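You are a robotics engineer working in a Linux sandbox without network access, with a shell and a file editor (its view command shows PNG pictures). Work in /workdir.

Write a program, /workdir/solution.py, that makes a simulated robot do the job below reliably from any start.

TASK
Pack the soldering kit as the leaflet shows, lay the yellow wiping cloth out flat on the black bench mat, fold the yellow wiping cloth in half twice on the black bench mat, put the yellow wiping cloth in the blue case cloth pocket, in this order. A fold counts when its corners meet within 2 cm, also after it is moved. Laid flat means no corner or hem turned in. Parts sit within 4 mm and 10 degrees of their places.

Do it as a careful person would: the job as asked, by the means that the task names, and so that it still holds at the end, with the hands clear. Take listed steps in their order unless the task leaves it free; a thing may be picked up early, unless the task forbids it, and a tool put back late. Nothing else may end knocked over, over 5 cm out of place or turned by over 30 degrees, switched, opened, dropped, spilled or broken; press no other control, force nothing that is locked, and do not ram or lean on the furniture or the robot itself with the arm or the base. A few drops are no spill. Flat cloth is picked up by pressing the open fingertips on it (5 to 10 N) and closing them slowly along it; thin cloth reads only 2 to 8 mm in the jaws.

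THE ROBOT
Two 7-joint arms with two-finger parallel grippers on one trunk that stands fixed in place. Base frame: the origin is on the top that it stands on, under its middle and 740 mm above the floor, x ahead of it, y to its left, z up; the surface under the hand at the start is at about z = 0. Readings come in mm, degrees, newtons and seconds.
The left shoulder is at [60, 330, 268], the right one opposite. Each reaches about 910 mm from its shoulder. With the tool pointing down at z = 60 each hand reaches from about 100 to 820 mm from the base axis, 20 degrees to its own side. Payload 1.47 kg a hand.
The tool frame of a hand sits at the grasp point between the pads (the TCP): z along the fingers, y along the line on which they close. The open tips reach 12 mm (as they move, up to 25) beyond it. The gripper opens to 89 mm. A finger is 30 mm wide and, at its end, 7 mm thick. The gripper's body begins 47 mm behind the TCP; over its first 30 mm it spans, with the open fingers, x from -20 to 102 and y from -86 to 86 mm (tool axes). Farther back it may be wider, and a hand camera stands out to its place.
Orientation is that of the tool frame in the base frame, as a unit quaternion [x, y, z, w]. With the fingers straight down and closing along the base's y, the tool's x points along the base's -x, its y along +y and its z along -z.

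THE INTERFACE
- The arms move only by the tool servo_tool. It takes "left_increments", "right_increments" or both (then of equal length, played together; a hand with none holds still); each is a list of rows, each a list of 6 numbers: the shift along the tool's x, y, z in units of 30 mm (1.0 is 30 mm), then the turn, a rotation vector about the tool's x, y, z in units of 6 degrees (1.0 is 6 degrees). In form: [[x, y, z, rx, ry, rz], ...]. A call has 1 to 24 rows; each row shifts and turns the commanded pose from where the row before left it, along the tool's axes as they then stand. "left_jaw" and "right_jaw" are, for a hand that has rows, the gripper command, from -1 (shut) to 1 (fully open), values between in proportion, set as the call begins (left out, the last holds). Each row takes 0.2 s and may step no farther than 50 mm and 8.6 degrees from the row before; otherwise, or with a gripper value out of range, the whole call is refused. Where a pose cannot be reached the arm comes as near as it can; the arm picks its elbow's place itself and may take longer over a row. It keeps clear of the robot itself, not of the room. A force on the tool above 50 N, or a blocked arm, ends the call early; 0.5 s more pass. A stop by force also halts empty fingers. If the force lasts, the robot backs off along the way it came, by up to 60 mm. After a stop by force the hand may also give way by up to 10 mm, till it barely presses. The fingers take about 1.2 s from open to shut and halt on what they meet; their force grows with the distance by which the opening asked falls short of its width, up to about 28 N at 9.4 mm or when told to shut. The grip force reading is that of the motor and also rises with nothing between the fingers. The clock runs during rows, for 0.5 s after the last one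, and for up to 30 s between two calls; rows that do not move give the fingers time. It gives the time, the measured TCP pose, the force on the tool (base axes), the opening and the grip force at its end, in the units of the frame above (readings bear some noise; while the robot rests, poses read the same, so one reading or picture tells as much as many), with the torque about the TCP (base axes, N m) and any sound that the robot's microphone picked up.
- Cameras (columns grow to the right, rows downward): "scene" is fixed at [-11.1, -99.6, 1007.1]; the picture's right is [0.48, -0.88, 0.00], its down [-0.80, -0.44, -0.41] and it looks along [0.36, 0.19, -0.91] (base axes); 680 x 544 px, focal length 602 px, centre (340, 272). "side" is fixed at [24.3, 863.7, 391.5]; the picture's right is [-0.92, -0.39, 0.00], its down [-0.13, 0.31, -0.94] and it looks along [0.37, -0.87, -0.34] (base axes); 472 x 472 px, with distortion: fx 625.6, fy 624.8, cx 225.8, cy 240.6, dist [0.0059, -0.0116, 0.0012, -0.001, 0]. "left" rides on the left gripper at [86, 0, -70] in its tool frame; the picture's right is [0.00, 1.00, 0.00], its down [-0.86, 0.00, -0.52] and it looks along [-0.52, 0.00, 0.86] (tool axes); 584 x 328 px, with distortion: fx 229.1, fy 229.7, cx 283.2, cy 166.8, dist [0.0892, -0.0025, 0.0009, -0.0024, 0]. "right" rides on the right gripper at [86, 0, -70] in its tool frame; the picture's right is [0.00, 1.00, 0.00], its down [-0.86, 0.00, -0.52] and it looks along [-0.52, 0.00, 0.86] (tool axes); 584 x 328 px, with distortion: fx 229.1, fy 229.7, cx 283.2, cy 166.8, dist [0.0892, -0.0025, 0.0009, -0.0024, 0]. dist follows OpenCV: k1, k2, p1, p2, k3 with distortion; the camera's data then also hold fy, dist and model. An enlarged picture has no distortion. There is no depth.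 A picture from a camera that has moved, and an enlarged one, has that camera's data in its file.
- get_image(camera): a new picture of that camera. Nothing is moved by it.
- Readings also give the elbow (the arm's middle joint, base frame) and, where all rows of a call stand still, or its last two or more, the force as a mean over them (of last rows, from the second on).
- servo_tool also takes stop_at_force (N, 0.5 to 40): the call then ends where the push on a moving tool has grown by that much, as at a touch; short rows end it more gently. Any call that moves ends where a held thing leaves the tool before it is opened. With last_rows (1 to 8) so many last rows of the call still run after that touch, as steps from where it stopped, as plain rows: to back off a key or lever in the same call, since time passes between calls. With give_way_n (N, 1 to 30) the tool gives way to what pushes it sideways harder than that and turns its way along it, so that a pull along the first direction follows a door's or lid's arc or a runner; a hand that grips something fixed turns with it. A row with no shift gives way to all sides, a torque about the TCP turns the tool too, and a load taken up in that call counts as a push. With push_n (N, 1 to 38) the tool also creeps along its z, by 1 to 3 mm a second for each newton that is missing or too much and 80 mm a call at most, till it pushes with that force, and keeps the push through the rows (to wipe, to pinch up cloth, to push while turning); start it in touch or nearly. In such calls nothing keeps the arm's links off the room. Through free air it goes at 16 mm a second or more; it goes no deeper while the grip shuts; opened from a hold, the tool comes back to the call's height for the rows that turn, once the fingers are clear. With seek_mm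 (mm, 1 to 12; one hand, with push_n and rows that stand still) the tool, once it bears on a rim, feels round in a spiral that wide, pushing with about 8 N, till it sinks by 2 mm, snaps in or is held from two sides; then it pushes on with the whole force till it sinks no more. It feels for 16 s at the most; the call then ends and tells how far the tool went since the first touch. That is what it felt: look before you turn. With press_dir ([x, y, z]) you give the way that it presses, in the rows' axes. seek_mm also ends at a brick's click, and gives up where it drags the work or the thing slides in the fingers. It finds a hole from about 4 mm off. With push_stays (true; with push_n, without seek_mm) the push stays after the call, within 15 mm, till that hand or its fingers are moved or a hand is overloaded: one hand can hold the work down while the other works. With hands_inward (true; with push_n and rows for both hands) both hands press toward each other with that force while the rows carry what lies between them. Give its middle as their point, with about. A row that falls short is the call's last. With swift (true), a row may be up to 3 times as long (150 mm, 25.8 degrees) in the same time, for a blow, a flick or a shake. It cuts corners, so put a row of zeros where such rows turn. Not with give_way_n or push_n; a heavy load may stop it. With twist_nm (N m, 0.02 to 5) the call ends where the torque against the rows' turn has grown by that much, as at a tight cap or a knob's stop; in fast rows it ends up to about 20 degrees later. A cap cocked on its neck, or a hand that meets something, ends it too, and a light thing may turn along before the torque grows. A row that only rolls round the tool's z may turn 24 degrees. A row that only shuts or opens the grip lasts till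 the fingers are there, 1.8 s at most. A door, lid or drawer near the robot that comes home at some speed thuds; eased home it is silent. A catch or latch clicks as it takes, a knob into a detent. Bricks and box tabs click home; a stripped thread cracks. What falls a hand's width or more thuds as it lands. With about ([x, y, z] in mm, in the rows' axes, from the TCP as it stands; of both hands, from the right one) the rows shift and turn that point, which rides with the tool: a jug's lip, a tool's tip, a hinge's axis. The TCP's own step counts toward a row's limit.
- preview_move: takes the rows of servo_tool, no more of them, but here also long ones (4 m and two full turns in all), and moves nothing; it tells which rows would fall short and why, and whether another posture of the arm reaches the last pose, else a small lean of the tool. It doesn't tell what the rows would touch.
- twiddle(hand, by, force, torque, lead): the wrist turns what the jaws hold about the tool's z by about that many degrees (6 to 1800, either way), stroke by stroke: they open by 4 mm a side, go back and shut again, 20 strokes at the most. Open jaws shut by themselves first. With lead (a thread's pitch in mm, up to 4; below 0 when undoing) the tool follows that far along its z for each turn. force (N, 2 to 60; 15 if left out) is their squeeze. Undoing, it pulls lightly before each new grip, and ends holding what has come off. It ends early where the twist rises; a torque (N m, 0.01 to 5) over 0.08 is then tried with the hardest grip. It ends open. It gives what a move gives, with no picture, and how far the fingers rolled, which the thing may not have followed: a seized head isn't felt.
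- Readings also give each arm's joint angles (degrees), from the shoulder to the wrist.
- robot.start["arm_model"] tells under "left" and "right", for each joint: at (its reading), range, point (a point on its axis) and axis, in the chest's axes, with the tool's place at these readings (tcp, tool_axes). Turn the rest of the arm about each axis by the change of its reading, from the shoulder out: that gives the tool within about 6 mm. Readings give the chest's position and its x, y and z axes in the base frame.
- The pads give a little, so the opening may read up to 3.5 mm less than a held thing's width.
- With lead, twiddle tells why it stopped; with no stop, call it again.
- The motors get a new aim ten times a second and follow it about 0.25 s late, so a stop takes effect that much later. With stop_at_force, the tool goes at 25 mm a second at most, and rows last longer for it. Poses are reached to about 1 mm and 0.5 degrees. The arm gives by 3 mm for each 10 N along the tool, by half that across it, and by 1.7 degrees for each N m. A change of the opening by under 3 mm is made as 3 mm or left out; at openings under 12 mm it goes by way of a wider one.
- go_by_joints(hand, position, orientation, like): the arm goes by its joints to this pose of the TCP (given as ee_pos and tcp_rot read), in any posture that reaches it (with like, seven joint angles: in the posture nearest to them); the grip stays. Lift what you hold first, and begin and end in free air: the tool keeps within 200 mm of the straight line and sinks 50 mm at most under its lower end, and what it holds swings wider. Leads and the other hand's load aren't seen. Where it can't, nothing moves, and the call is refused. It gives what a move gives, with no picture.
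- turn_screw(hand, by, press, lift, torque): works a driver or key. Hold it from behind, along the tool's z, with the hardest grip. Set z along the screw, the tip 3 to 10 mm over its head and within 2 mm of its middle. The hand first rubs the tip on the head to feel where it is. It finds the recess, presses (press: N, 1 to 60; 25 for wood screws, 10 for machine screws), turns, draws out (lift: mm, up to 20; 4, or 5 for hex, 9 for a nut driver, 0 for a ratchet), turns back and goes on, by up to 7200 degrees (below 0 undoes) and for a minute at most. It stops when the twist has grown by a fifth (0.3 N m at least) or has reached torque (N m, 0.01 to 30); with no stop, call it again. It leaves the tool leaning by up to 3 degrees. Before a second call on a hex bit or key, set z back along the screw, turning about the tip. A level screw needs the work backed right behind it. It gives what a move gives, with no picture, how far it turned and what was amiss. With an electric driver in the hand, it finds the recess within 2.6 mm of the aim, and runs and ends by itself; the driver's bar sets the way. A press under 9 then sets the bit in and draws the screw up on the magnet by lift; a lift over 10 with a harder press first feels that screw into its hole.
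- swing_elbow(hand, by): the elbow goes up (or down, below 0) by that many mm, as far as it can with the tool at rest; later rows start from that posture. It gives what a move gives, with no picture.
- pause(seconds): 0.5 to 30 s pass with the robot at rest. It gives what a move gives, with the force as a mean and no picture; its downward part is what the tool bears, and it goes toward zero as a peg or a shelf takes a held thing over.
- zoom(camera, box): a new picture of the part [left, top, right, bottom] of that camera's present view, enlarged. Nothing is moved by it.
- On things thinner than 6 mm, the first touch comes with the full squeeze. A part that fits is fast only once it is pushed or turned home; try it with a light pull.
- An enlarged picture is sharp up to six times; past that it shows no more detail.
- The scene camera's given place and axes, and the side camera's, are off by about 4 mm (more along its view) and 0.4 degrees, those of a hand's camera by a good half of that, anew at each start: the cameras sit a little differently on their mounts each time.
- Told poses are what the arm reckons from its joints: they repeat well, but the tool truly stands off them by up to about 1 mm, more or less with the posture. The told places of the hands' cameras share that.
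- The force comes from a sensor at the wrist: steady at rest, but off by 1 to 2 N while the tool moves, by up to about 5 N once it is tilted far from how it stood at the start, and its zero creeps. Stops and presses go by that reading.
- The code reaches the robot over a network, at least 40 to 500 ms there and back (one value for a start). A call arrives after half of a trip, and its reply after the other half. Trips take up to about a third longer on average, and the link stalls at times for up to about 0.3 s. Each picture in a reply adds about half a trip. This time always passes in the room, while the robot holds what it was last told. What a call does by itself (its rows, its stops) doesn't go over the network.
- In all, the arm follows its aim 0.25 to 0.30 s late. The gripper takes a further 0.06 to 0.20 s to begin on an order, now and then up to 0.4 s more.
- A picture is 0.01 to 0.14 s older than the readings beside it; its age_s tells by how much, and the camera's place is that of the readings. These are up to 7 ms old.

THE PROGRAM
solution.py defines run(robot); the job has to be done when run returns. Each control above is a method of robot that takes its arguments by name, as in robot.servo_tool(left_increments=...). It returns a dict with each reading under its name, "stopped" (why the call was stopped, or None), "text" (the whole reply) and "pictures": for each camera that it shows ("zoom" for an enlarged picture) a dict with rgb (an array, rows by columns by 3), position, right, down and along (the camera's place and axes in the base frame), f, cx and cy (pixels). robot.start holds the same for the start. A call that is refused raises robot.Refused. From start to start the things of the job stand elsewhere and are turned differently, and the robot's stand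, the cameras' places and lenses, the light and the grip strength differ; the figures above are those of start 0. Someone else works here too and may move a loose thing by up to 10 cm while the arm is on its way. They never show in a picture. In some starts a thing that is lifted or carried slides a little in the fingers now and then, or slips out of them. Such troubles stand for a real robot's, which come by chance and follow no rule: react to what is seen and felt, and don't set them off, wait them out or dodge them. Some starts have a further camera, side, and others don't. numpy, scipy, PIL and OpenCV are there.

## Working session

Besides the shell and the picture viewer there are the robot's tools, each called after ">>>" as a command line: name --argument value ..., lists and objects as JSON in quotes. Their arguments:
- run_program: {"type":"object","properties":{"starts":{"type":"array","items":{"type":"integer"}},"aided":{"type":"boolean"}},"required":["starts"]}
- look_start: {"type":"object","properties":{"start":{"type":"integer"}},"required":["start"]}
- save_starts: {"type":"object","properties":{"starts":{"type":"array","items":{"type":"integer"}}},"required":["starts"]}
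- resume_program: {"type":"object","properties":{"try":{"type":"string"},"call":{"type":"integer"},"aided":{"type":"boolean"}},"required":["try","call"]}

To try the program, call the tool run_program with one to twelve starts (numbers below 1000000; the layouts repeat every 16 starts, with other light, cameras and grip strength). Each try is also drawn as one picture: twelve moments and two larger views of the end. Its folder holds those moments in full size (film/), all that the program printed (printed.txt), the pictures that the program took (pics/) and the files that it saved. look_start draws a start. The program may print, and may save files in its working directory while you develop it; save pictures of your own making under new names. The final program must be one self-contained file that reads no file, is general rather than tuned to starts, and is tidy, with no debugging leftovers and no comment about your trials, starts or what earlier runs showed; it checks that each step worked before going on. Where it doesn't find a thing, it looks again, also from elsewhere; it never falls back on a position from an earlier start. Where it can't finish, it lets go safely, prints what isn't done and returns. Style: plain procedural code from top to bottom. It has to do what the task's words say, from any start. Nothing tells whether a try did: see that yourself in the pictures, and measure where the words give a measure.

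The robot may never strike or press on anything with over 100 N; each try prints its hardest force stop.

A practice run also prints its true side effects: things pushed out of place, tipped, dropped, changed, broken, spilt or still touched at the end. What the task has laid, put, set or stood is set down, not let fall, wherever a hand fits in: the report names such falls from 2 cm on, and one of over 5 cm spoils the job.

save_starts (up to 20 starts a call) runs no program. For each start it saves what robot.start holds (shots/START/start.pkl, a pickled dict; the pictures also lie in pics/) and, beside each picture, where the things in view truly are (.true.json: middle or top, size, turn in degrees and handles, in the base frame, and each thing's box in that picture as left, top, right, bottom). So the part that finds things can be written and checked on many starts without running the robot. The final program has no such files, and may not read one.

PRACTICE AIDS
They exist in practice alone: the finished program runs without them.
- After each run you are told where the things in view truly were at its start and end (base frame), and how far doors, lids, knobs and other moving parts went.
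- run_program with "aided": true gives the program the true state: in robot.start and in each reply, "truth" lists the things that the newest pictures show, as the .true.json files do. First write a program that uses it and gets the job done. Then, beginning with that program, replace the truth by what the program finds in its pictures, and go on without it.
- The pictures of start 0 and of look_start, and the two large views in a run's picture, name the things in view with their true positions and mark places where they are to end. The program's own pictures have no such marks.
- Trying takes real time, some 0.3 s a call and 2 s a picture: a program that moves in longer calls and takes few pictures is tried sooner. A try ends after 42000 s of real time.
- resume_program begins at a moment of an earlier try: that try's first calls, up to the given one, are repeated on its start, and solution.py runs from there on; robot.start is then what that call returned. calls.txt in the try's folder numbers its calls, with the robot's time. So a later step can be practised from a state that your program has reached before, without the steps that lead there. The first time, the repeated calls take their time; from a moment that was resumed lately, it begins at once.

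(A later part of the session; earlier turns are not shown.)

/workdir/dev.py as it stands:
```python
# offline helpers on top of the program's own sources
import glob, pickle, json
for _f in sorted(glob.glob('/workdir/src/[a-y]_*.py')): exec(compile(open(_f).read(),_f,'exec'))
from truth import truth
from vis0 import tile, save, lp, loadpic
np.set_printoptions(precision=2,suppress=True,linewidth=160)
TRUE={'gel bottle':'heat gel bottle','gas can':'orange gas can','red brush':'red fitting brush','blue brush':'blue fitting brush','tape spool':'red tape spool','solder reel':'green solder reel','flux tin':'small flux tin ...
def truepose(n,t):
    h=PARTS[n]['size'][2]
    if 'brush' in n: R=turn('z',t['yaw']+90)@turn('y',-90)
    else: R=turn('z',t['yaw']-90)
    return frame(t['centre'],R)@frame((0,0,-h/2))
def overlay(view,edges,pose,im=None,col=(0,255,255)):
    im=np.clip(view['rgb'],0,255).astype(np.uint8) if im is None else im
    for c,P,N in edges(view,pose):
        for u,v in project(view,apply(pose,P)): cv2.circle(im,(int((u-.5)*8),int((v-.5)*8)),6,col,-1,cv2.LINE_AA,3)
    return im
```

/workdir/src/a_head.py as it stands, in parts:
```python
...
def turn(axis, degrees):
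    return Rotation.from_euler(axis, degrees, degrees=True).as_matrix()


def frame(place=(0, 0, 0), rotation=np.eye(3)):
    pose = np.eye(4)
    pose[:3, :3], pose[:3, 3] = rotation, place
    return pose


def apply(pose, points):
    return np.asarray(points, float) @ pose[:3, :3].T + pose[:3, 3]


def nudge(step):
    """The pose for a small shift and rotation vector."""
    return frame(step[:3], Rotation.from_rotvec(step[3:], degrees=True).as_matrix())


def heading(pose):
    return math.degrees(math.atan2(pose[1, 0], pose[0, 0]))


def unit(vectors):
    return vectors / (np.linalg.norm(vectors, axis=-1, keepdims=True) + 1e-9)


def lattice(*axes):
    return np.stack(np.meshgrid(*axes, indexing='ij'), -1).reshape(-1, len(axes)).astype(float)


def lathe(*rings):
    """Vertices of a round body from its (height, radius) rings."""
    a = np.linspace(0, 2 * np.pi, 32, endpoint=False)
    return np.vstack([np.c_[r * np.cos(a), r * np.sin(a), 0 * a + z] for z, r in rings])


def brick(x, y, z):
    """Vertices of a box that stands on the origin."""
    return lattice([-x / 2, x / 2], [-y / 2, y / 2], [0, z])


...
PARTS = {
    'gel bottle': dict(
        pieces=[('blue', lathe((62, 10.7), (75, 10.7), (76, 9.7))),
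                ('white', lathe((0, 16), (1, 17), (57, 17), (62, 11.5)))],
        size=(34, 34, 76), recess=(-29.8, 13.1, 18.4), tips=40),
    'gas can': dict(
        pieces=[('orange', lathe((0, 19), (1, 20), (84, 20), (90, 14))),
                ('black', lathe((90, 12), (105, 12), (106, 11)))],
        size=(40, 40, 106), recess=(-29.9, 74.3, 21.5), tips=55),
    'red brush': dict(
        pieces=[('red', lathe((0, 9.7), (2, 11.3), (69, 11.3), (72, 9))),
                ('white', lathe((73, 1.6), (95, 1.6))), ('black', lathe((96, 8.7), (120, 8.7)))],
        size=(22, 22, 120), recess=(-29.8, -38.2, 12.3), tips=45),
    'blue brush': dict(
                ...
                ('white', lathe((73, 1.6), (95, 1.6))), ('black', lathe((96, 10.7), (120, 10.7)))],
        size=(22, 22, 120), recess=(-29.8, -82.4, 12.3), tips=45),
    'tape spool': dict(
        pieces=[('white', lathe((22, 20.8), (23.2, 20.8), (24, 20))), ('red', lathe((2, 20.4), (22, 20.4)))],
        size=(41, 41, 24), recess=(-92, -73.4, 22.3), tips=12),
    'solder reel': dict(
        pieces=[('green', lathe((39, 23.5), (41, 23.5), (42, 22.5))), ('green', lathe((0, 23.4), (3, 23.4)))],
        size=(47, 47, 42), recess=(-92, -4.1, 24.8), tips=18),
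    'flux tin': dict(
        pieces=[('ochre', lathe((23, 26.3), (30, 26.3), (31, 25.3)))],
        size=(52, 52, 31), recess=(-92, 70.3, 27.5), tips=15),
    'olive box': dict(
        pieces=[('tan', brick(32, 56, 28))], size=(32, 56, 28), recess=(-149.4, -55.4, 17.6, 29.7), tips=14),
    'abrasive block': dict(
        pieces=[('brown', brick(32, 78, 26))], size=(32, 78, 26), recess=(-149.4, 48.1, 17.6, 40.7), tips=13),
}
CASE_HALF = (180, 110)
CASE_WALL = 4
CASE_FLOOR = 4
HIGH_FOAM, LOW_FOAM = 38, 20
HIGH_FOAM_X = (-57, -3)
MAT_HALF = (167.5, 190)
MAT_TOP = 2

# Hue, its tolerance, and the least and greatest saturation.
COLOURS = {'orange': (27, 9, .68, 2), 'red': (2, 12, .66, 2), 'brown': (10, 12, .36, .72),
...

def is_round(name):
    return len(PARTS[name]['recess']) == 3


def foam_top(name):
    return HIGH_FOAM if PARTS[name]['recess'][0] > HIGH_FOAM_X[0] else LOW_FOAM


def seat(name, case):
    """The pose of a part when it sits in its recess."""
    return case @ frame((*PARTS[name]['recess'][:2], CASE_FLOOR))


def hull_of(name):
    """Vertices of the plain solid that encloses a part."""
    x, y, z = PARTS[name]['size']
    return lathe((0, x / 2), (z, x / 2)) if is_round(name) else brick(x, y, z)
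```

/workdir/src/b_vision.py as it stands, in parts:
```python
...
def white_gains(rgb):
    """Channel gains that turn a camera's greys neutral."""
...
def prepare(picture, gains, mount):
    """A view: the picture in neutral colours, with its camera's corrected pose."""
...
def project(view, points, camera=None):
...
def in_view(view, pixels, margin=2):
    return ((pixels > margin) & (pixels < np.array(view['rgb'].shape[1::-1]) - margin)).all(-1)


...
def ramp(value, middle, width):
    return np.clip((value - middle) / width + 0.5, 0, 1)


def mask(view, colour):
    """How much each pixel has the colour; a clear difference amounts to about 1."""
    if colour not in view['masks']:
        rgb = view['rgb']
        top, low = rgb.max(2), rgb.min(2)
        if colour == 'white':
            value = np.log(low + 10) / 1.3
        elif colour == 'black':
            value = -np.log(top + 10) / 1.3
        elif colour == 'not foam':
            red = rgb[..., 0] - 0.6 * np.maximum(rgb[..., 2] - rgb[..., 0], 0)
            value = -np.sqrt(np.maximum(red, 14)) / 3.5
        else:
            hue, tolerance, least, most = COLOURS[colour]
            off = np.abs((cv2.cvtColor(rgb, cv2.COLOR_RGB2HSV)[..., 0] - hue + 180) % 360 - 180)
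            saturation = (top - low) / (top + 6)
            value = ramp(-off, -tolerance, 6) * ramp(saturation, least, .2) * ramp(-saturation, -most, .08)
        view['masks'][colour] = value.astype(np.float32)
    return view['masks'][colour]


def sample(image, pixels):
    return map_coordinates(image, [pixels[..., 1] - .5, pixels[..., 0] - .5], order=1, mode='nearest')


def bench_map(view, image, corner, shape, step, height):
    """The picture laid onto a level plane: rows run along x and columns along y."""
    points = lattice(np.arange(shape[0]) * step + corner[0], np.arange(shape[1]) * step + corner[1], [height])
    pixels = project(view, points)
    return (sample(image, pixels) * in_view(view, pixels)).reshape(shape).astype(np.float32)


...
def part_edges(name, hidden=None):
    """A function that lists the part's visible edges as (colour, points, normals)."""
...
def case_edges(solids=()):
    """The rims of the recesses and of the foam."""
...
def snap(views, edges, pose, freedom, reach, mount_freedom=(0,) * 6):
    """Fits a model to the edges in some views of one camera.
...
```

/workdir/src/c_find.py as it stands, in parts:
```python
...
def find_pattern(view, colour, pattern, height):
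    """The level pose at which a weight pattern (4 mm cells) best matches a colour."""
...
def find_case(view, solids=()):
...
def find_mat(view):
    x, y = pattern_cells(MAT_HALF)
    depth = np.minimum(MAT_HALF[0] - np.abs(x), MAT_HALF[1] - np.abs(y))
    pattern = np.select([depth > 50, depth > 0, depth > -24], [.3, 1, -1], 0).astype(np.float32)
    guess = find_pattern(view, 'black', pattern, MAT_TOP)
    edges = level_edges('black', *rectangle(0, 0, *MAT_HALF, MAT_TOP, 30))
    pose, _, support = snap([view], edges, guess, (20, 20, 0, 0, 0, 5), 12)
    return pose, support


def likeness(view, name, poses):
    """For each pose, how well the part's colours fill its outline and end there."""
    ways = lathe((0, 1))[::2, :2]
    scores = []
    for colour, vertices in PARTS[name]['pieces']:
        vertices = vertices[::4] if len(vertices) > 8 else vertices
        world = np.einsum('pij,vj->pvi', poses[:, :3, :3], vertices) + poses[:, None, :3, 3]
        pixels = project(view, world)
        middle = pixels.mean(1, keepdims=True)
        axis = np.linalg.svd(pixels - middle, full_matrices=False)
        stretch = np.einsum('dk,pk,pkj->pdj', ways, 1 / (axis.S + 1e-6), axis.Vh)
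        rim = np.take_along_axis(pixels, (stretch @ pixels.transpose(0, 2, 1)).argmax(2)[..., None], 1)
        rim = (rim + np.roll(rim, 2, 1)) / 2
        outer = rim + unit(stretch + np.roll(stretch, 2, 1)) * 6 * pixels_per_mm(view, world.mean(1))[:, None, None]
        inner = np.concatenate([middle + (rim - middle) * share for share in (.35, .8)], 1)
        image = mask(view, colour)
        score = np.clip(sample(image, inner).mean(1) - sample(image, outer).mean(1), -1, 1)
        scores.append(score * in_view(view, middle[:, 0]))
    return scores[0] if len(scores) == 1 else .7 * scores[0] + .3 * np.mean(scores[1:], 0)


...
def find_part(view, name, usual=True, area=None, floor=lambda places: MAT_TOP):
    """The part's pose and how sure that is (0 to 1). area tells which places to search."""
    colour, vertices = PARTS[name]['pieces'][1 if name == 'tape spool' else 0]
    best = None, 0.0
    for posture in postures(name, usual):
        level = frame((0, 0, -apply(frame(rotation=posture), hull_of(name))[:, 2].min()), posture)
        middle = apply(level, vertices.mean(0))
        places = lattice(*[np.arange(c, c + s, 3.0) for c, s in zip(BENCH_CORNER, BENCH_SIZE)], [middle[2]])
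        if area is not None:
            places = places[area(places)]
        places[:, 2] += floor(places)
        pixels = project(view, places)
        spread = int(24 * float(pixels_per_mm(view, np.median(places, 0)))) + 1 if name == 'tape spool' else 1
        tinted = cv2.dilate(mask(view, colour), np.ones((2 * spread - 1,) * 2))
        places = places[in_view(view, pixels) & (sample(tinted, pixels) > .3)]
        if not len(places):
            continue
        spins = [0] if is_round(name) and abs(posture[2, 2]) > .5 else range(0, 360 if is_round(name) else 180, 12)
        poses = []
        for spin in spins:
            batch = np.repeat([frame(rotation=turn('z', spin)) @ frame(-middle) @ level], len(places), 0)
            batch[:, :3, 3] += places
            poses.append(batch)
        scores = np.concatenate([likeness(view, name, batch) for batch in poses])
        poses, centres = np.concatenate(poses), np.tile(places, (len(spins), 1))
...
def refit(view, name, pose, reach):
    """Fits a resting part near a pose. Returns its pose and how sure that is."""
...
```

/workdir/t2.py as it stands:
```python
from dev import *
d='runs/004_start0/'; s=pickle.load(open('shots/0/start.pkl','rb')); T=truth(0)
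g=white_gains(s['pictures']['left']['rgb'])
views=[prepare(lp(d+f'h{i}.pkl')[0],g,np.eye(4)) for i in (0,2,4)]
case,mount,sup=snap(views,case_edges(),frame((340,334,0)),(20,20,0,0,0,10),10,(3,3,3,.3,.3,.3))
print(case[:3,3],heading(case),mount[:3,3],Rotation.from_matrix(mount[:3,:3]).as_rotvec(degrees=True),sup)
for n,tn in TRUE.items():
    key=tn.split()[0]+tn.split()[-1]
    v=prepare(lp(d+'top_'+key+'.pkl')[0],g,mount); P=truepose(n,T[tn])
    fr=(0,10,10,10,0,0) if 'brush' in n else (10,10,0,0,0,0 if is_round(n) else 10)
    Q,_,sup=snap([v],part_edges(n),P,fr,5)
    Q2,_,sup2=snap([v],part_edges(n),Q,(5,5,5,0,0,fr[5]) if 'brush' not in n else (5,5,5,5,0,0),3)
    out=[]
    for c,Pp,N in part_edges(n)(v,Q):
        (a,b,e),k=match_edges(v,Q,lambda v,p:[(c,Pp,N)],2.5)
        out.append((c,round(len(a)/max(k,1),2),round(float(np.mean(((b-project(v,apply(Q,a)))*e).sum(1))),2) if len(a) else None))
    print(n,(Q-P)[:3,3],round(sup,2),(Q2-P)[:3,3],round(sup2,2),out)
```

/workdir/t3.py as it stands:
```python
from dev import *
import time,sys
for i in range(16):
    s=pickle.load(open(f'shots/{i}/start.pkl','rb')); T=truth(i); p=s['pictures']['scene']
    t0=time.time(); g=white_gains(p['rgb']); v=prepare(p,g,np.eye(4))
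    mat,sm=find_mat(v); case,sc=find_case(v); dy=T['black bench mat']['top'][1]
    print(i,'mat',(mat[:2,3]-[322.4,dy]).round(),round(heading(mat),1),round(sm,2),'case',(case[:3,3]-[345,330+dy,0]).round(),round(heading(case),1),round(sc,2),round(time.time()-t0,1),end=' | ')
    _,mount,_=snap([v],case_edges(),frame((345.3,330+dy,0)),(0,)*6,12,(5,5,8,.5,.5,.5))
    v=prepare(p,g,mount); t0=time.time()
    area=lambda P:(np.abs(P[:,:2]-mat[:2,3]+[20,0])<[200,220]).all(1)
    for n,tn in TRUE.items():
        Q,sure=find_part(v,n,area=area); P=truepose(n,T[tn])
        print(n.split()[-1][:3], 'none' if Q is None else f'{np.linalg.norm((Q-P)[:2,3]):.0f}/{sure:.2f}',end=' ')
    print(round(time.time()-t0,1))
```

```bash
cd /workdir; python3 - <<'E'
s=open('src/a_head.py').read()
for a,b in [('(-29.8, 13.1, 18.4)','(-30, 13, 18.1)'),('(-29.9, 74.3, 21.5)','(-30, 73.5, 21.2)'),('(-29.8, -38.2, 12.3)','(-30, -37.7, 12.1)'),('(-29.8, -82.4, 12.3)','(-30, -81.4, 12.1)'),
 ('(-92, -73.4, 22.3)','(-91.6, -72.4, 22)'),('(-92, -4.1, 24.8)','(-91.6, -3.9, 24.5)'),('(-92, 70.3, 27.5)','(-91.6, 69.5, 27.2)'),('(-149.4, -55.4, 17.6, 29.7)','(-148.2, -54.6, 17.4, 29.3)'),('(-149.4, 48.1, 17.6, 40.7)','(-148.2, 47.6, 17.4, 40.2)'),
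 ('CASE_WALL = 4','CASE_WALL = 5'),('HIGH_FOAM_X = (-57, -3)','HIGH_FOAM_X = (-57, -3.4)'),
 ("pieces=[('white', lathe((22, 20.8), (23.2, 20.8), (24, 20))), ('red', lathe((2, 20.4), (22, 20.4)))],","pieces=[('white', lathe((22, 20.8), (23.2, 20.8), (24, 20))), ('red', lathe((2, 20.4), (22, 20.4))),\n                ('black', lathe((24, 11.4)))],")]:
    assert a in s,a
    s=s.replace(a,b)
old=s[s.index("# Hue, its tol"):s.index("\n\ndef is_round")]
s=s.replace(old,'''# Each colour's hue and its tolerance.
COLOURS = {'orange': (26, 10), 'red': (2, 13), 'brown': (10, 13), 'tan': (36, 11), 'ochre': (42, 9),
           'yellow': (48, 11), 'green': (140, 28), 'blue': (218, 20)}
''')
open('src/a_head.py','w').write(s)
s=open('src/b_vision.py').read()
old=s[s.index("            hue, tolerance, least"):s.index("        view['masks'][colour] =")]
s=s.replace(old,'''            hue, tolerance = COLOURS[colour]
            off = np.abs((cv2.cvtColor(rgb, cv2.COLOR_RGB2HSV)[..., 0] - hue + 180) % 360 - 180)
            value = ramp(-off, -tolerance, 6) * ramp((top - low) / (top + 40), .26, .16)
''')
s=s.replace("""        elif colour == 'not foam':""","""        elif colour == 'mat':
            value = ramp(-top / np.percentile(top, 75), -.42, .2)
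        elif colour == 'not foam':""")
open('src/b_vision.py','w').write(s)
s=open('src/c_find.py').read()
s=s.replace("find_pattern(view, 'black', pattern","find_pattern(view, 'mat', pattern").replace("for share in (.35, .8)","for share in (.65, .87)")
old=s[s.index("        pixels = project(view, places)\n"):s.index("        if not len(places)")]
s=s.replace(old,'''        pixels = project(view, places)
        seeds = in_view(view, pixels)
        if colour in COLOURS:
            seeds &= sample(mask(view, colour), pixels) > .3
        places = places[seeds]
''').replace("PARTS[name]['pieces'][1 if name == 'tape spool' else 0]","PARTS[name]['pieces'][0]")
open('src/c_find.py','w').write(s)
E
python3 t2.py | sed 's/np.float64//g'; python3 t3.py
```

```text
[345.34 329.6    0.  ] 0.18838083119887228 [-1.29 -2.84  1.  ] [0.   0.15 0.01] 0.987758945386064
gel bottle [ 1.87 -0.05  0.  ] 0.99 [ 1.79 -0.09  0.25] 0.99 [('blue', (1.0), 0.31), ('white', (1.0), -0.0)]
gas can [ 2.18 -0.66  0.  ] 0.82 [ 1.3  -0.84  1.88] 0.83 [('black', (0.98), 0.53), ('orange', (0.94), 0.16)]
red brush [2.14 0.62 0.  ] 0.72 [ 2.52  0.73 -0.76] 0.7 [('black', (0.53), 0.12), ('white', (1.0), -0.16), ('red', (1.0), -0.02)]
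blue brush [ 2.11 -0.04  0.  ] 0.69 [ 2.52  0.12 -1.03] 0.7 [('black', (0.48), 0.11), ('white', (1.0), -0.07), ('blue', (1.0), -0.09)]
tape spool [ 1.37 -0.01  0.  ] 1.0 [ 1.07 -0.13  0.81] 0.99 [('black', (1.0), 0.09), ('white', (1.0), -0.09), ('red', (1.0), 0.25)]
solder reel [ 1.67 -0.33  0.  ] 0.93 [ 2.55  0.   -2.18] 0.99 [('green', (0.99), -0.15), ('green', (1.0), -0.35)]
flux tin [ 0.79 -0.96  0.  ] 1.0 [ 1.01 -0.88 -0.51] 1.0 [('ochre', (1.0), -0.07)]
olive box [ 1.52 -0.91  0.  ] 0.92 [ 2.07 -0.79 -1.63] 0.88 [('tan', (1.0), -0.22)]
abrasive block [ 2.41 -0.57  0.  ] 0.7 [ 3.2  -0.26 -3.65] 0.99 [('brown', (1.0), -0.47)]
0 mat [-2. 46.] -0.0 0.62 case [-5.  2.  4.] 0.1 0.86 0.4 | bot 3/0.95 can 2/0.85 bru 3/0.67 bru 3/0.77 spo 3/0.95 ree 2/0.83 tin 2/0.73 box 2/1.00 blo 2/0.99 4.5
1 mat [12. -4.] -0.4 0.61 case [ 2. -6.  3.] -0.4 0.9 0.4 | bot 2/0.90 can 2/0.92 bru 3/0.79 bru 1/0.76 spo 1/0.90 ree 1/0.83 tin 2/0.81 box 2/0.74 blo 2/0.70 3.5
2 mat [ 9. 50.] 5.2 0.28 case [  1. -12.   1.] -0.0 0.89 0.4 | bot 2/0.96 can 2/0.81 bru 2/0.73 bru 3/0.70 spo 2/0.91 ree 2/0.83 tin 2/0.79 box 2/1.00 blo 3/0.72 4.4
3 mat [5. 2.] 0.0 0.75 case [4. 1. 5.] 0.2 0.37 0.3 | bot 1/0.91 can 1/0.98 bru 1/0.73 bru 2/0.71 spo 2/0.94 ree 1/0.78 tin 2/0.83 box 3/1.00 blo 2/0.82 3.2
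4 mat [10. -2.] 0.3 0.74 case [ 6. -4.  4.] 0.2 0.89 0.4 | bot 2/0.90 can 1/0.92 bru 3/0.71 bru 3/0.76 spo 2/0.82 ree 2/0.84 tin 1/0.87 box 2/1.00 blo 2/0.92 3.2
5 mat [6. 2.] 0.1 0.59 case [ 5.  2. -1.] 0.1 0.98 0.4 | bot 2/0.95 can 2/0.44 bru 3/0.86 bru 3/0.83 spo 1/0.92 ree 1/0.88 tin 3/0.79 box 2/0.99 blo 3/0.58 3.4
6 mat [ -3. -13.] -0.1 0.74 case [ -5. -13.   4.] -0.1 0.68 0.4 | bot 1/0.95 can 2/0.85 bru 2/0.78 bru 3/0.88 spo 2/0.88 ree 1/0.79 tin 1/0.74 box 1/0.78 blo 2/0.65 3.4
7 mat [-1. -4.] 0.1 0.75 case [-3. -6.  7.] 0.1 0.87 0.4 | bot 2/0.90 can 2/0.99 bru 3/0.71 bru 2/0.63 spo 2/0.92 ree 2/0.62 tin 2/0.82 box 5/0.59 blo 3/0.93 3.3
8 mat [2. 5.] 0.0 0.68 case [ 3.  5. -5.] -0.0 0.61 0.4 | bot 1/0.90 can 1/0.82 bru 1/0.95 bru 1/0.77 spo 2/0.86 ree 1/0.76 tin 3/0.83 box 1/0.73 blo 2/0.74 3.4
9 mat [14. 51.] 3.6 0.29 case [  8. -10.   1.] -0.1 0.91 0.4 | bot 2/0.95 can 2/0.61 bru 3/0.85 bru 3/0.73 spo 2/0.88 ree 2/0.74 tin 2/0.78 box 5/0.60 blo 3/0.98 4.0
10 mat [ 4. -4.] -0.2 0.73 case [ 2. -5.  4.] -0.3 0.95 0.3 | bot 2/0.97 can 2/0.85 bru 2/0.79 bru 3/0.83 spo 2/0.77 ree 1/0.91 tin 2/0.82 box 3/0.70 blo 3/0.76 3.2
11 mat [7. 4.] 0.2 0.53 case [-4.  3.  1.] 0.2 0.97 0.3 | bot 2/0.91 can 2/0.89 bru 2/0.67 bru 3/0.60 spo 3/0.95 ree 1/0.98 tin 2/0.76 box 1/0.61 blo 5/0.40 3.5
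12 mat [-6. -3.] 0.2 0.6 case [-9. -4.  1.] 0.2 0.92 0.4 | bot 2/0.96 can 2/0.96 bru 1/0.72 bru 4/0.69 spo 3/0.79 ree 2/0.94 tin 2/0.71 box 2/0.79 blo 4/0.51 3.5
13 mat [2. 7.] 0.5 0.71 case [-3.  6.  4.] 0.4 0.96 0.4 | bot 3/0.97 can 2/0.87 bru 3/0.80 bru 3/0.74 spo 2/0.78 ree 3/0.88 tin 2/0.81 box 3/0.91 blo 3/0.90 3.7
14 mat [ 2. -2.] 0.0 0.54 case [ 1. -3. -0.] -0.0 0.78 0.4 | bot 2/0.94 can 2/0.98 bru 3/0.66 bru 2/0.71 spo 3/0.88 ree 2/0.86 tin 2/0.89 box 2/0.76 blo 3/0.94 3.4
15 mat [-5.  0.] -0.2 0.53 case [-5. -1. -1.] -0.3 0.98 0.4 | bot 2/0.57 can 3/0.93 bru 2/0.77 bru 4/0.73 spo 2/0.92 ree 3/0.89 tin 3/0.87 box 4/0.82 blo 3/0.87 3.6
```

```bash
cd /workdir; python3 - <<'E'
s=open('src/a_head.py').read()
for a,b in [("lathe((62, 10.7), (75, 10.7), (76, 9.7))","lathe((62, 11), (75, 11), (76, 10))"),("lathe((90, 12), (105, 12), (106, 11))","lathe((90, 12.4), (105, 12.4), (106, 11.4))"),
("lathe((39, 23.5), (41, 23.5), (42, 22.5))), ('green', lathe((0, 23.4), (3, 23.4)))","lathe((39, 23.3), (41, 23.3), (42, 22.3))), ('green', lathe((0, 23.2), (3, 23.2)))"),
("lathe((23, 26.3), (30, 26.3), (31, 25.3))","lathe((23, 26.2), (30, 26.2), (31, 25.2))"),
("[('tan', brick(32, 56, 28))], ","[('tan', brick(31.6, 55.6, 27.8))],\n        "),("[('brown', brick(32, 78, 26))], ","[('brown', brick(31.4, 77.4, 25.7))],\n        "),
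("(2, 11.3), (69, 11.3)","(2, 11.2), (69, 11.2)"),("tips=45","tips=40")]:
    assert a in s,a
    s=s.replace(a,b)
open('src/a_head.py','w').write(s)
s=open('src/b_vision.py').read()
s=s.replace("ramp(-top / np.percentile(top, 75), -.42, .2)","ramp(-top / (np.percentile(top, 6) + 5), -1.4, .4)")
open('src/b_vision.py','w').write(s)
E
cat > src/d_motion.py <<'E'

# ---------------------------------------------------------------- moving the hands

HANDS = ('left', 'right')
SIDE = {'left': 1, 'right': -1}
DOWN = np.diag([-1.0, 1, -1])
FULL_OPENING = 89
FINGER_HALF = 15
UP = np.array([0, 0, 1.0, 0, 0, 0])


class Unfinished(Exception):
    """A step can't be done; the text tells what is left."""


def other(hand):
    return 'right' if hand == 'left' else 'left'


def pose_of(stance):
    x, y, z, yaw, tilt, roll = stance
    return frame((x, y, z), turn('ZXY', (yaw, roll, tilt)) @ DOWN)


def stance_of(pose, hand):
    """The stance for a tool pose, with the yaw within the range of that hand's wrist."""
    yaw, roll, tilt = Rotation.from_matrix(pose[:3, :3] @ DOWN).as_euler('ZXY', degrees=True)
    yaw = SIDE[hand] * ((SIDE[hand] * yaw + 70) % 360 - 70)
    return np.r_[pose[:3, 3], yaw, tilt, roll]


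def tool(job, hand):
    reading = job['reading']
    return frame(reading[hand + '_ee_pos'], Rotation.from_quat(reading[hand + '_tcp_rot']).as_matrix())


def stance(job, hand):
    return stance_of(tool(job, hand), hand)


def opening(job, hand):
    return job['reading'][hand + '_opening']


def tip_reach(width):
    """How far the fingertips reach beyond the TCP at an opening."""
    return math.sqrt(55 ** 2 - (width / 2 - 9) ** 2) - 30


def rows_through(stances):
    poses = [pose_of(each) for each in stances]
    steps = [np.linalg.inv(a) @ b for a, b in zip(poses, poses[1:])]
    return [[*map(float, step[:3, 3] / 30), *map(float, Rotation.from_matrix(step[:3, :3]).as_rotvec(degrees=True) / 6)]
            for step in steps]


def follow(job, paths, **options):
    """Plays each hand's stances, one a row. Returns why it was stopped, or None."""
    rows = {hand: rows_through([stance(job, hand), *path]) for hand, path in paths.items()}
    for first in range(0, max(map(len, rows.values())), 24):
        calls = {hand + '_increments': each[first:first + 24] for hand, each in rows.items()}
        job['reading'] = job['robot'].servo_tool(**calls, **options)
        if job['reading']['stopped']:
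            return job['reading']['stopped']
    return None


def move(job, goals, speed=150, **options):
    """Takes each hand straight to its stance, easing in and out."""
    starts = {hand: stance(job, hand) for hand in goals}
    spans = [np.abs(goals[hand] - starts[hand]) for hand in goals]
    count = math.ceil(max(max(np.linalg.norm(span[:3]) / (speed * .2), span[3:].sum() / 6.5) for span in spans) + .01)
    if 'stop_at_force' in options or count < 3:
        shares = np.arange(1, count + 1) / count
    else:
        pace = np.r_[.3, .7, np.ones(count - 2), .7, .3]
        shares = np.cumsum(pace) / pace.sum()
    return follow(job, {hand: starts[hand] + np.outer(shares, goals[hand] - starts[hand]) for hand in goals}, **options)


def set_jaws(job, widths, **options):
    calls = {hand + '_increments': [[0.0] * 6] for hand in widths}
    calls.update({hand + '_jaw': float(np.clip(2 * width / FULL_OPENING - 1, -1, 1)) for hand, width in widths.items()})
    job['reading'] = job['robot'].servo_tool(**calls, **options)


def reachable(job, hand, stances):
    """Whether the arm can follow these stances from where it is."""
    path = [stance(job, hand)]
    for goal in stances:
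        count = math.ceil(np.abs(goal - path[-1])[3:].sum() / 70 + .01)
        path += list(np.linspace(path[-1], goal, count + 1)[1:])
    try:
        reply = job['robot'].preview_move(**{hand + '_increments': rows_through(path)[:24]})
    except job['robot'].Refused:
        return False
    return 'fall short' not in reply['text']


# ---------------------------------------------------------------- keeping clear

def hand_boxes(width):
    """The gripper, its camera and the wrist as (low, high) corners in the tool frame."""
    half, tip = width / 2, tip_reach(width)
    fingers = [[(-FINGER_HALF, half, tip - 25), (FINGER_HALF, half + 9, tip)],
               [(-FINGER_HALF, half, tip - 48), (FINGER_HALF, half + 15, tip - 25)],
               [(-FINGER_HALF, half, -85), (FINGER_HALF, half + 41, tip - 48)]]
    mirrored = [[(low[0], -high[1], low[2]), (high[0], -low[1], high[2])] for low, high in fingers]
    body = [[(-20, -55, -80), (20, 55, -47)], [(-38, -58, -150), (38, 58, -80)], [(-55, -55, -300), (55, 55, -150)],
            [(68, -18, -100), (102, 18, -50)], [(30, -10, -135), (80, 10, -80)]]
    return np.array(fingers + mirrored + body, float)


def box_corners(boxes):
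    return np.array([lattice(*box.T) for box in boxes])


def surface(name):
    """Points all over a part, in its own frame."""
    x, y, z = PARTS[name]['size']
    heights = np.linspace(0, z, int(z // 10) + 2)
    if is_round(name):
        return np.vstack([lathe(*[(h, x / 2) for h in heights])[::2], lathe((z, x / 5))[::8]])
    return lattice(np.linspace(-x / 2, x / 2, 5), np.linspace(-y / 2, y / 2, 10), heights)


def case_surface():
    points = lattice(np.linspace(-CASE_HALF[0], CASE_HALF[0], 37), np.linspace(-CASE_HALF[1], CASE_HALF[1], 23), [0])
    points[:, 2] = case_height(points)
    return points


def case_height(points):
    """The height of the case's foam, walls or pocket floor at places in its own frame."""
    x, y = points[..., 0], points[..., 1]
    pocket = (x > HIGH_FOAM_X[1] + 4) & (x < CASE_HALF[0] - CASE_WALL) & (np.abs(y) < CASE_HALF[1] - CASE_WALL)
    return np.select([pocket, x > HIGH_FOAM_X[0] - 4], [CASE_FLOOR, HIGH_FOAM], LOW_FOAM)


def leaflet_surface():
    """The space of the leaflet, which leans back from the mat's far edge, in the mat's frame."""
    points = lattice([0], np.arange(-230, 221, 15), np.arange(0, 271, 15))
    points[:, 0] = MAT_HALF[0] + 5 + .48 * points[:, 2]
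    return points


def obstacles(job, but=None):
    clouds = [apply(job['case'], case_surface()), apply(job['mat'], leaflet_surface()), job['cloth']]
    return np.vstack(clouds + [apply(pose, surface(name)) for name, pose in job['parts'].items() if name != but])


def gap(pose, boxes, points):
    """The least distance of boxes that ride with the tool from the points and the bench."""
    local = (points - pose[:3, 3]) @ pose[:3, :3]
    local = local[(np.abs(local - [0, 0, -100]) < [150, 130, 240]).all(1)]
    outside = np.maximum(np.maximum(boxes[:, :1] - local, local - boxes[:, 1:]), 0)
    middles, halves = boxes.mean(1), np.ptp(boxes, axis=1) / 2
    lowest = (apply(pose, middles)[:, 2] - halves @ np.abs(pose[2, :3])).min() - MAT_TOP
    return min(np.linalg.norm(outside, axis=2).min(initial=50), lowest)


def route(start, goal, boxes, points, via=None):
    """The lowest clear way up, across and down from one stance to another."""
    for height in np.arange(max(start[2], goal[2]), 400, 12):
        corners = [np.r_[each[:2], height, each[3:]] for each in (start, goal)]
        if via is not None:
            corners.insert(1, np.r_[via, height, (start[3:] + goal[3:]) / 2])
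        legs = [np.linspace(a, b, int(np.abs(b - a).sum() / 25) + 2) for a, b in zip(corners, corners[1:])]
        if all(gap(pose_of(each), boxes, points) > 12 for each in np.vstack(legs)):
            break
    return corners + [goal]


def routes(hand, start, goal, boxes, points):
    """The straight route, then routes that bend away from the arm's own foot."""
    yield route(start, goal, boxes, points)
    middle = (start[:2] + goal[:2]) / 2
    for shift in ((70, -30), (130, -90)):
        yield route(start, goal, boxes, points, middle + np.array(shift) * [1, SIDE[hand]])


def go_along(job, hand, stances, speed=200):
    for goal in stances:
        if np.abs(goal - stance(job, hand)).max() > 2:
            stopped = move(job, {hand: goal}, speed)
            if stopped:
                return stopped
    return None


def travel(job, hand, goal):
    """Takes an empty hand to a stance by a clear route. Returns whether it got there."""
    goal = np.array(goal, float)
    ways = list(routes(hand, stance(job, hand), goal, hand_boxes(opening(job, hand)), obstacles(job)))
    way = next((way for way in ways if reachable(job, hand, way)), ways[0])
    return not go_along(job, hand, way) and np.abs(stance(job, hand) - goal).max() < 5


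def parking(hand):
    return np.array([330, 590 * SIDE[hand], 350, 30 * SIDE[hand], 0, 0], float)


def park(job, hands=HANDS):
    """Raises the hands and takes them out to the sides, clear of the work and of the cameras."""
    for hand in hands:
        here = stance(job, hand)
        if here[2] < 250:
            travel(job, hand, np.r_[np.clip(here[0], 300, 400), here[1], 260, here[3], 0, 0])
    for hand in hands:
        if np.abs(stance(job, hand) - parking(hand)).max() > 10:
            move(job, {hand: parking(hand)}, 220)

E
cat > src/e_look.py <<'E'

# ---------------------------------------------------------------- looking

def take(job, camera, around=None):
    """A new view from a camera, enlarged around some points if they are given."""
    if around is None:
        picture = job['robot'].get_image(camera=camera)['pictures'][camera]
    else:
        whole = job['cameras'][camera]
        mounted = tool(job, camera) @ whole['pose'] if camera in HANDS else whole['pose']
        pixels, size = project(whole, around, mounted), np.array(whole['rgb'].shape[1::-1])
        half = np.minimum(max(*(np.ptp(pixels, axis=0) / size), 1 / 6), 1) * size / 2
        middle = np.clip((pixels.min(0) + pixels.max(0)) / 2, half, size - half)
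        box = [int(value) for value in np.r_[middle - half, middle + half]]
        picture = job['robot'].zoom(camera=camera, box=box)['pictures']['zoom']
    return prepare(picture, job['gains'][camera], job['mounts'][camera])


def block_around(pose, half, height):
    return apply(pose, brick(2 * half[0], 2 * half[1], height))


def hiding(job, hand=None):
    """The solids that may hide some of the case: the parts and a looking hand's fingers."""
    solids = [apply(pose, hull_of(name)) for name, pose in job['parts'].items()]
    if hand in HANDS:
        solids += list(apply(tool(job, hand), box_corners(hand_boxes(opening(job, hand))[:6])))
    return solids


def view_stance(hand, place, yaw, height):
    """A stance from which the hand's camera looks down on a place."""
    back = turn('z', yaw) @ [.4 * (height + 70) - 86, 0, 0]
    return np.r_[place[:2] - back[:2], height, yaw, 0, 0]


def survey_case(job):
    """Finds the case and the mat, and with the case sets the cameras' errors right."""
    park(job)
    scene = take(job, 'scene')
    (job['case'], case_support), (job['mat'], mat_support) = find_case(scene), find_mat(scene)
    for y in (300, 0, -300):
        if min(case_support, mat_support) > .35:
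            break
        hand = 'left' if y >= 0 else 'right'
        move(job, {hand: np.array([230, y, 380, 0, 0, 0.0])})
        view = take(job, hand)
        job['case'], case_support = max((job['case'], case_support), find_case(view), key=lambda found: found[1])
        job['mat'], mat_support = max((job['mat'], mat_support), find_mat(view), key=lambda found: found[1])
        park(job)
    if min(case_support, mat_support) < .25:
        raise Unfinished('the case or the mat was not found')

    foam = job['case'] @ frame((-80, 0, 0))
    views = []
    for yaw in (180, 90, 0):
        travel(job, 'left', view_stance('left', np.maximum(foam[:3, 3], [285, -np.inf, 0]), yaw, 175))
        views.append(take(job, 'left', block_around(foam, (105, 115), HIGH_FOAM)))
    guess = find_case(views[-1])[0]
    job['case'], mount, support = snap(views, case_edges(), guess, (20, 20, 0, 0, 0, 5), 10, (2, 2, 2, .2, .2, .2))
    if support < .6:
        raise Unfinished('the case could not be measured')
    job['mounts']['left'] = mount
    park(job)
    view = take(job, 'scene', block_around(job['case'], CASE_HALF, HIGH_FOAM))
    _, mount, support = snap([view], case_edges(), job['case'], (0,) * 6, 15, (4, 4, 6, .4, .4, .4))
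    if support > .25:
        job['mounts']['scene'] = mount


def loose(job):
    return [name for name in PARTS if name not in job['packed']]


def work_area(job):
    """A test for places where a loose part can be: on or near the mat, short of the leaflet."""
    def inside(places):
        x, y, _ = apply(np.linalg.inv(job['mat']), places).T
        return (x > -MAT_HALF[0] - 120) & (x < MAT_HALF[0] + 10) & (np.abs(y) < MAT_HALF[1] + 120)
    return inside


def track(job, view, names, least=.5):
    """Updates the poses of those of the named parts that the view shows, and returns them."""
    seen = []
    for name in names:
        pose, sure = refit(view, name, job['parts'][name], 5) if name in job['parts'] else (None, 0)
        if sure < .6:
            pose, sure = max((pose, sure), find_part(view, name, area=work_area(job)), key=lambda found: found[1])
        if sure > least:
            job['parts'][name] = pose
            seen.append(name)
    return seen


def survey_parts(job, names):
    """Finds the named parts, from the scene camera or else from the hands' cameras."""
    park(job)
    view = take(job, 'scene', block_around(job['mat'] @ frame((-20, 0, 0)), np.add(MAT_HALF, 30), 60))
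    job['mat'] = max((job['mat'], .3), find_mat(view), key=lambda found: found[1])[0]
    cloth = bench_map(view, mask(view, 'yellow'), BENCH_CORNER, tuple(BENCH_SIZE // 8), 8, 10) > .5
    cells = np.argwhere(cv2.morphologyEx(cloth.astype(np.uint8), cv2.MORPH_OPEN, np.ones((9, 9))))
    job['cloth'] = np.c_[cells * 8 + BENCH_CORNER, np.full(len(cells), 12)]
    missing = [name for name in names if name not in track(job, view, [name])]
    for place, yaw in (((60, 0), 0), ((-60, 0), 90), ((-60, 0), 180)):
        if missing:
            travel(job, 'left', view_stance('left', apply(job['mat'], (*place, 0)), yaw, 260))
            view = take(job, 'left')
            missing = [name for name in missing if name not in track(job, view, [name])]
    return missing

E
cat > src/f_pack.py <<'E'

# ---------------------------------------------------------------- packing the kit

HOVER = 60
GRIP_MARGIN = 14
RELEASE_MARGIN = 7


def grips(name, lying):
    """The ways to hold a part: the tool's pose in the part's frame, the width and a cost."""
    x, y, _ = PARTS[name]['size']
    if not is_round(name):
        choices = [(90, tilt, x, abs(tilt) / 10) for tilt in (0, 20, -20)] + [(0, tilt, y, 5) for tilt in (0, 25)]
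    elif lying:
        choices = [(0, tilt, x, abs(tilt - 67) / 5) for tilt in (67, 75)]
    else:
        choices = [(0, tilt, x, abs(tilt) / 4) for tilt in (0, 12, 28)]
    for yaw, tilt, width, cost in choices:
        tip, sine, cosine = tip_reach(width), math.sin(math.radians(abs(tilt))), math.cos(math.radians(tilt))
        back = (tip - 9) * sine
        if lying:
            back = max(back, tip * sine + FINGER_HALF * cosine - (width / 2 - 2))
        height = PARTS[name]['tips'] + tip * cosine + FINGER_HALF * sine - (2 if tilt and not lying else 0)
        yield pose_of((*(turn('z', yaw) @ [back * np.sign(tilt), 0, height]), yaw, tilt, 0)), width, cost


def levelled(name, pose):
    """A lying round part's pose, spun about its axis till its x points up."""
    if not is_round(name) or abs(pose[2, 2]) > .5:
        return pose
    across = unit(np.cross(pose[:3, 2], [0, 0, 1]))
    return frame(pose[:3, 3], np.column_stack([np.cross(across, pose[:3, 2]), across, pose[:3, 2]]))


def spun(pose, spin):
    return pose @ frame(rotation=turn('z', spin))


def with_part(name, grip, width):
    """The hand's boxes and one around the part that it holds."""
    points = apply(np.linalg.inv(grip), hull_of(name))
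    return np.concatenate([hand_boxes(width), [[points.min(0), points.max(0)]]])


def wrist_cost(hand, goal):
    yaw = SIDE[hand] * goal[3]
    return math.inf if not -25 < yaw < 250 else max(0, 10 - yaw) / 15 + max(0, yaw - 110) / 60


def rise(name):
    """How far over its seat a part is held to be lined up."""
    return foam_top(name) - CASE_FLOOR + 14


def plan_transfer(job, name):
    """Chooses a hand, a grip and routes that take a part from where it is to its recess."""
    part, target = levelled(name, job['parts'][name]), seat(name, job['case'])
    lying = abs(part[2, 2]) < .5
    points = obstacles(job, but=name)
    spins = range(0, 360, 15 if is_round(name) else 180)
    options = []
    for grip, width, grip_cost in grips(name, lying):
        ends = []
        for pose, choices, margin in ((part, [0] if lying else spins, GRIP_MARGIN), (target, spins, RELEASE_MARGIN)):
            boxes = hand_boxes(min(width + margin, FULL_OPENING))
            near = points[points[:, 2] > foam_top(name)] if pose is target else points
            rooms = [(spin, min(gap(frame((0, 0, lift)) @ spun(pose, spin) @ grip, boxes[2 * skip:], near)
                                for lift, skip in ((8, 0), (35, 0)))) for spin in choices]
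            ends.append([(spin, 3 * max(0, 1 - room / 12) ** 2 * 4) for spin, room in rooms if room > 1.5])
        for hand in HANDS:
            for pick_spin, pick_cost in ends[0]:
                pick = stance_of(spun(part, pick_spin) @ grip, hand)
                for place_spin, place_cost in ends[1]:
                    place = stance_of(spun(target, place_spin) @ grip, hand)
                    cost = (grip_cost + pick_cost + place_cost + wrist_cost(hand, pick) + wrist_cost(hand, place)
                            + abs(pick[3] - place[3]) / 150)
                    for end in (pick, place):
                        wrist = apply(pose_of(end), [0, 0, -250])
                        stretch = np.hypot(wrist[0] - 60, wrist[1] - 330 * SIDE[hand])
                        cost += max(0, stretch - 640) / 12 + max(0, 190 - stretch) / 25
                    if lying:
                        cost += math.cos(math.radians(place[3] - 90 * SIDE[hand] * -1 + 0)) * 0
                        cost += 4 * (1 - pose_of(place)[1, 2] * -SIDE[hand])
                    options.append(dict(cost=cost, hand=hand, grip=grip, width=width, pick=pick, place=place,
                                        pick_spin=pick_spin, place_spin=place_spin))
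    beyond = set()
    for plan in sorted((plan for plan in options if plan['cost'] < math.inf), key=lambda plan: plan['cost']):
        hand, pick, place = plan['hand'], plan['pick'], plan['place']
        keys = [(hand, *np.round(end)) for end in (pick, place)]
        if beyond.intersection(keys):
            continue
        if len(beyond) > 40:
            break
        boxes = hand_boxes(min(plan['width'] + GRIP_MARGIN, FULL_OPENING))
        approach = next((way for way in routes(hand, stance(job, hand), pick + HOVER * UP, boxes, obstacles(job))
                         if reachable(job, hand, way + [pick])), None)
        if approach is None:
            beyond.add(keys[0])
            continue
        boxes = with_part(name, plan['grip'], plan['width'])
        carry = next((way for way in routes(hand, pick, place + rise(name) * UP, boxes, points)
                      if reachable(job, hand, approach + [pick] + way + [place])), None)
        if carry is None:
            beyond.add(keys[1])
            continue
        return {**plan, 'approach': approach, 'carry': carry}
    return None


def pick_up(job, name, plan):
    """Goes to the part, looks at it once more and grips it. Returns whether it is held."""
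    hand, width = plan['hand'], plan['width']
    spread = min(width + GRIP_MARGIN, FULL_OPENING)
    set_jaws(job, {hand: spread})
    go_along(job, hand, plan['approach'])
    view = take(job, hand)
    if name not in track(job, view, loose(job)):
        del job['parts'][name]
        return False
    part = levelled(name, job['parts'][name])
    spins = [plan['pick_spin']] if is_round(name) else (0, 180)
    pick = min((stance_of(spun(part, spin) @ plan['grip'], hand) for spin in spins),
               key=lambda each: abs(each[3] - plan['pick'][3]))
    room = gap(pose_of(pick + 8 * UP), hand_boxes(spread), obstacles(job, but=name))
    if np.abs(pick - plan['pick']).max() > 15 or room < .5:
        return False
    move(job, {hand: pick + (HOVER - 5) * UP})
    if move(job, {hand: pick}, stop_at_force=6):
        move(job, {hand: pick + HOVER * UP})
        return False
    set_jaws(job, {hand: width - 11})
    if not holds(job, hand, width):
        set_jaws(job, {hand: spread})
        move(job, {hand: pick + HOVER * UP})
        return False
    return True


def holds(job, hand, width):
    return -5 < opening(job, hand) - width < 3


def measure_in_hand(job, name, plan):
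    """The tool's pose in the held part's frame, as the hand's camera shows it."""
    hand = plan['hand']
    expected = tool(job, hand) @ np.linalg.inv(plan['grip'])
    view = take(job, hand, block_around(expected, np.array(PARTS[name]['size'][:2]) / 2 + 14, PARTS[name]['size'][2]))
    at_tool = plan['grip']
    pivot = lambda step: expected @ at_tool @ nudge(step) @ np.linalg.inv(at_tool)
    slips = lattice(range(-12, 13, 3), [0], range(-6, 19, 3), [0], range(-24, 25, 6), [0])
    poses = np.array([pivot(step) for step in slips])
    scores = likeness(view, name, poses) - .002 * np.abs(slips).sum(1)
    fits = []
    for guess in (expected, poses[scores.argmax()]):
        edges = part_edges(name)
        held, _, support = snap([view], lambda view, pose: [(colour, apply(np.linalg.inv(at_tool), points), normals)
                                                           for colour, points, normals in edges(view, pose @ np.linalg.inv(at_tool))],
                                guess @ at_tool, (3, .7, 1.5, 0, 1.5, 0), 3.5)
        fits.append((held @ np.linalg.inv(at_tool), support))
    part, support = max(fits, key=lambda fit: fit[1])
    return np.linalg.inv(part) @ tool(job, hand), support


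def put_in(job, name, plan):
    """Lines the held part up with its recess, lowers it and lets go. Returns whether it went in."""
    hand, width = plan['hand'], plan['width']
    for attempt in range(3):
        grip, support = measure_in_hand(job, name, plan)
        if support > .4:
            plan['grip'] = grip
        job['parts'][name] = tool(job, hand) @ np.linalg.inv(plan['grip'])
        view = take(job, hand)
        case, _, case_support = snap([view], case_edges(hiding(job, hand)), job['case'], (4, 4, 1.5, .2, .2, 1), 5)
        log('  in hand', support, 'case', case_support, case[:3, 3] - job['case'][:3, 3])
        goal = stance_of(spun(seat(name, case), plan['place_spin']) @ plan['grip'], hand)
        tips = apply(pose_of(goal), box_corners(hand_boxes(width + RELEASE_MARGIN)[[0, 3]]))[..., 2].min()
        goal += max(0, foam_top(name) + case[2, 3] + 2 - tips) * UP
        above = np.r_[goal[:2], stance(job, hand)[2], goal[3:]]
        move(job, {hand: above})
        log('  aligned', stance(job, hand) - above)
        stopped = move(job, {hand: goal}, stop_at_force=5)
        depth = foam_top(name) + case[2, 3] - (tool(job, hand) @ np.linalg.inv(plan['grip']))[2, 3]
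        log('  lowered', stopped, depth, stance(job, hand) - goal, job['reading'][hand + '_force'])
        if not holds(job, hand, width):
            return False
        if depth > 6:
            break
        move(job, {hand: above})
    else:
        return False
    set_jaws(job, {hand: width + RELEASE_MARGIN})
    job['parts'][name] = seat(name, job['case'])
    move(job, {hand: withdrawn(job, name, hand)}, 100)
    return True


def withdrawn(job, name, hand):
    """The stance that frees the open fingers from a part that stands in its recess."""
    here = stance(job, hand)
    if here[4] > 45:
        return here + np.r_[-45 * tool(job, hand)[:3, 2], 0, 0, 0]
    return here + (PARTS[name]['size'][2] - PARTS[name]['tips'] + 15) * UP


def pack_part(job, name):
    for attempt in range(8):
        if name not in job['parts'] and survey_parts(job, [name]):
            continue
        plan = plan_transfer(job, name)
        if plan is None:
            raise Unfinished(f'no way was found to take the {name} to its recess')
        log(name, plan['hand'], round(plan['cost'], 1), plan['pick'], plan['place'], [round(way[2]) for way in plan['carry']])
        park(job, [other(plan['hand'])])
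        if not pick_up(job, name, plan):
            log('  not picked', job['reading']['stopped'], opening(job, plan['hand']))
            continue
        hand = plan['hand']
        carry = [np.r_[stance(job, hand)[:2], plan['carry'][0][2], stance(job, hand)[3:]]] + plan['carry'][1:]
        stopped = go_along(job, hand, carry, 150)
        log('  carried', stopped, opening(job, hand))
        if not stopped and holds(job, hand, plan['width']) and put_in(job, name, plan):
            job['packed'].append(name)
            return
        raise Unfinished(f'the {name} was lost')
    raise Unfinished(f'the {name} is not packed')


def pack_kit(job):
    survey_case(job)
    log('case', job['case'][:3, 3], heading(job['case']), [m[:3, 3] for m in job['mounts'].values()])
    log('missing', survey_parts(job, list(PARTS)))
    for name in PARTS:
        pack_part(job, name)

E
cat > src/y_run.py <<'E'

# ---------------------------------------------------------------- the job

def begin(robot):
    """What the program knows, as it stands at the start."""
    job = dict(robot=robot, reading=robot.start, gains={}, mounts={}, cameras={}, parts={}, packed=[],
               cloth=np.empty((0, 3)))
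    for camera in ('scene', *HANDS):
        picture = robot.start['pictures'][camera]
        job['gains'][camera], job['mounts'][camera] = white_gains(picture['rgb']), np.eye(4)
        whole = job['cameras'][camera] = prepare(picture, job['gains'][camera], np.eye(4))
        if camera in HANDS:
            whole['pose'] = np.linalg.inv(tool(job, camera)) @ whole['pose']
    return job


def run(robot):
    job = begin(robot)
    try:
        pack_kit(job)
    except Unfinished as problem:
        print('Not done:', problem)
    park(job)
E
cat > src/z_dev.py <<'E'


import pickle, traceback
np.set_printoptions(precision=1, suppress=True, linewidth=200)
_LOG = []
def log(*a):
    with open('log.txt', 'a') as f:
        print(*[round(x, 2) if isinstance(x, float) else x for x in a], file=f)
E
cat > build.sh <<'E'
#!/bin/sh
# build.sh [extra file]: development build (with logging); the final one leaves out z_dev
cd /workdir; cat src/[a-z]_*.py $1 > solution.py; python3 -c "import solution"
E
chmod +x build.sh; ./build.sh
```

```text
(no output)
```

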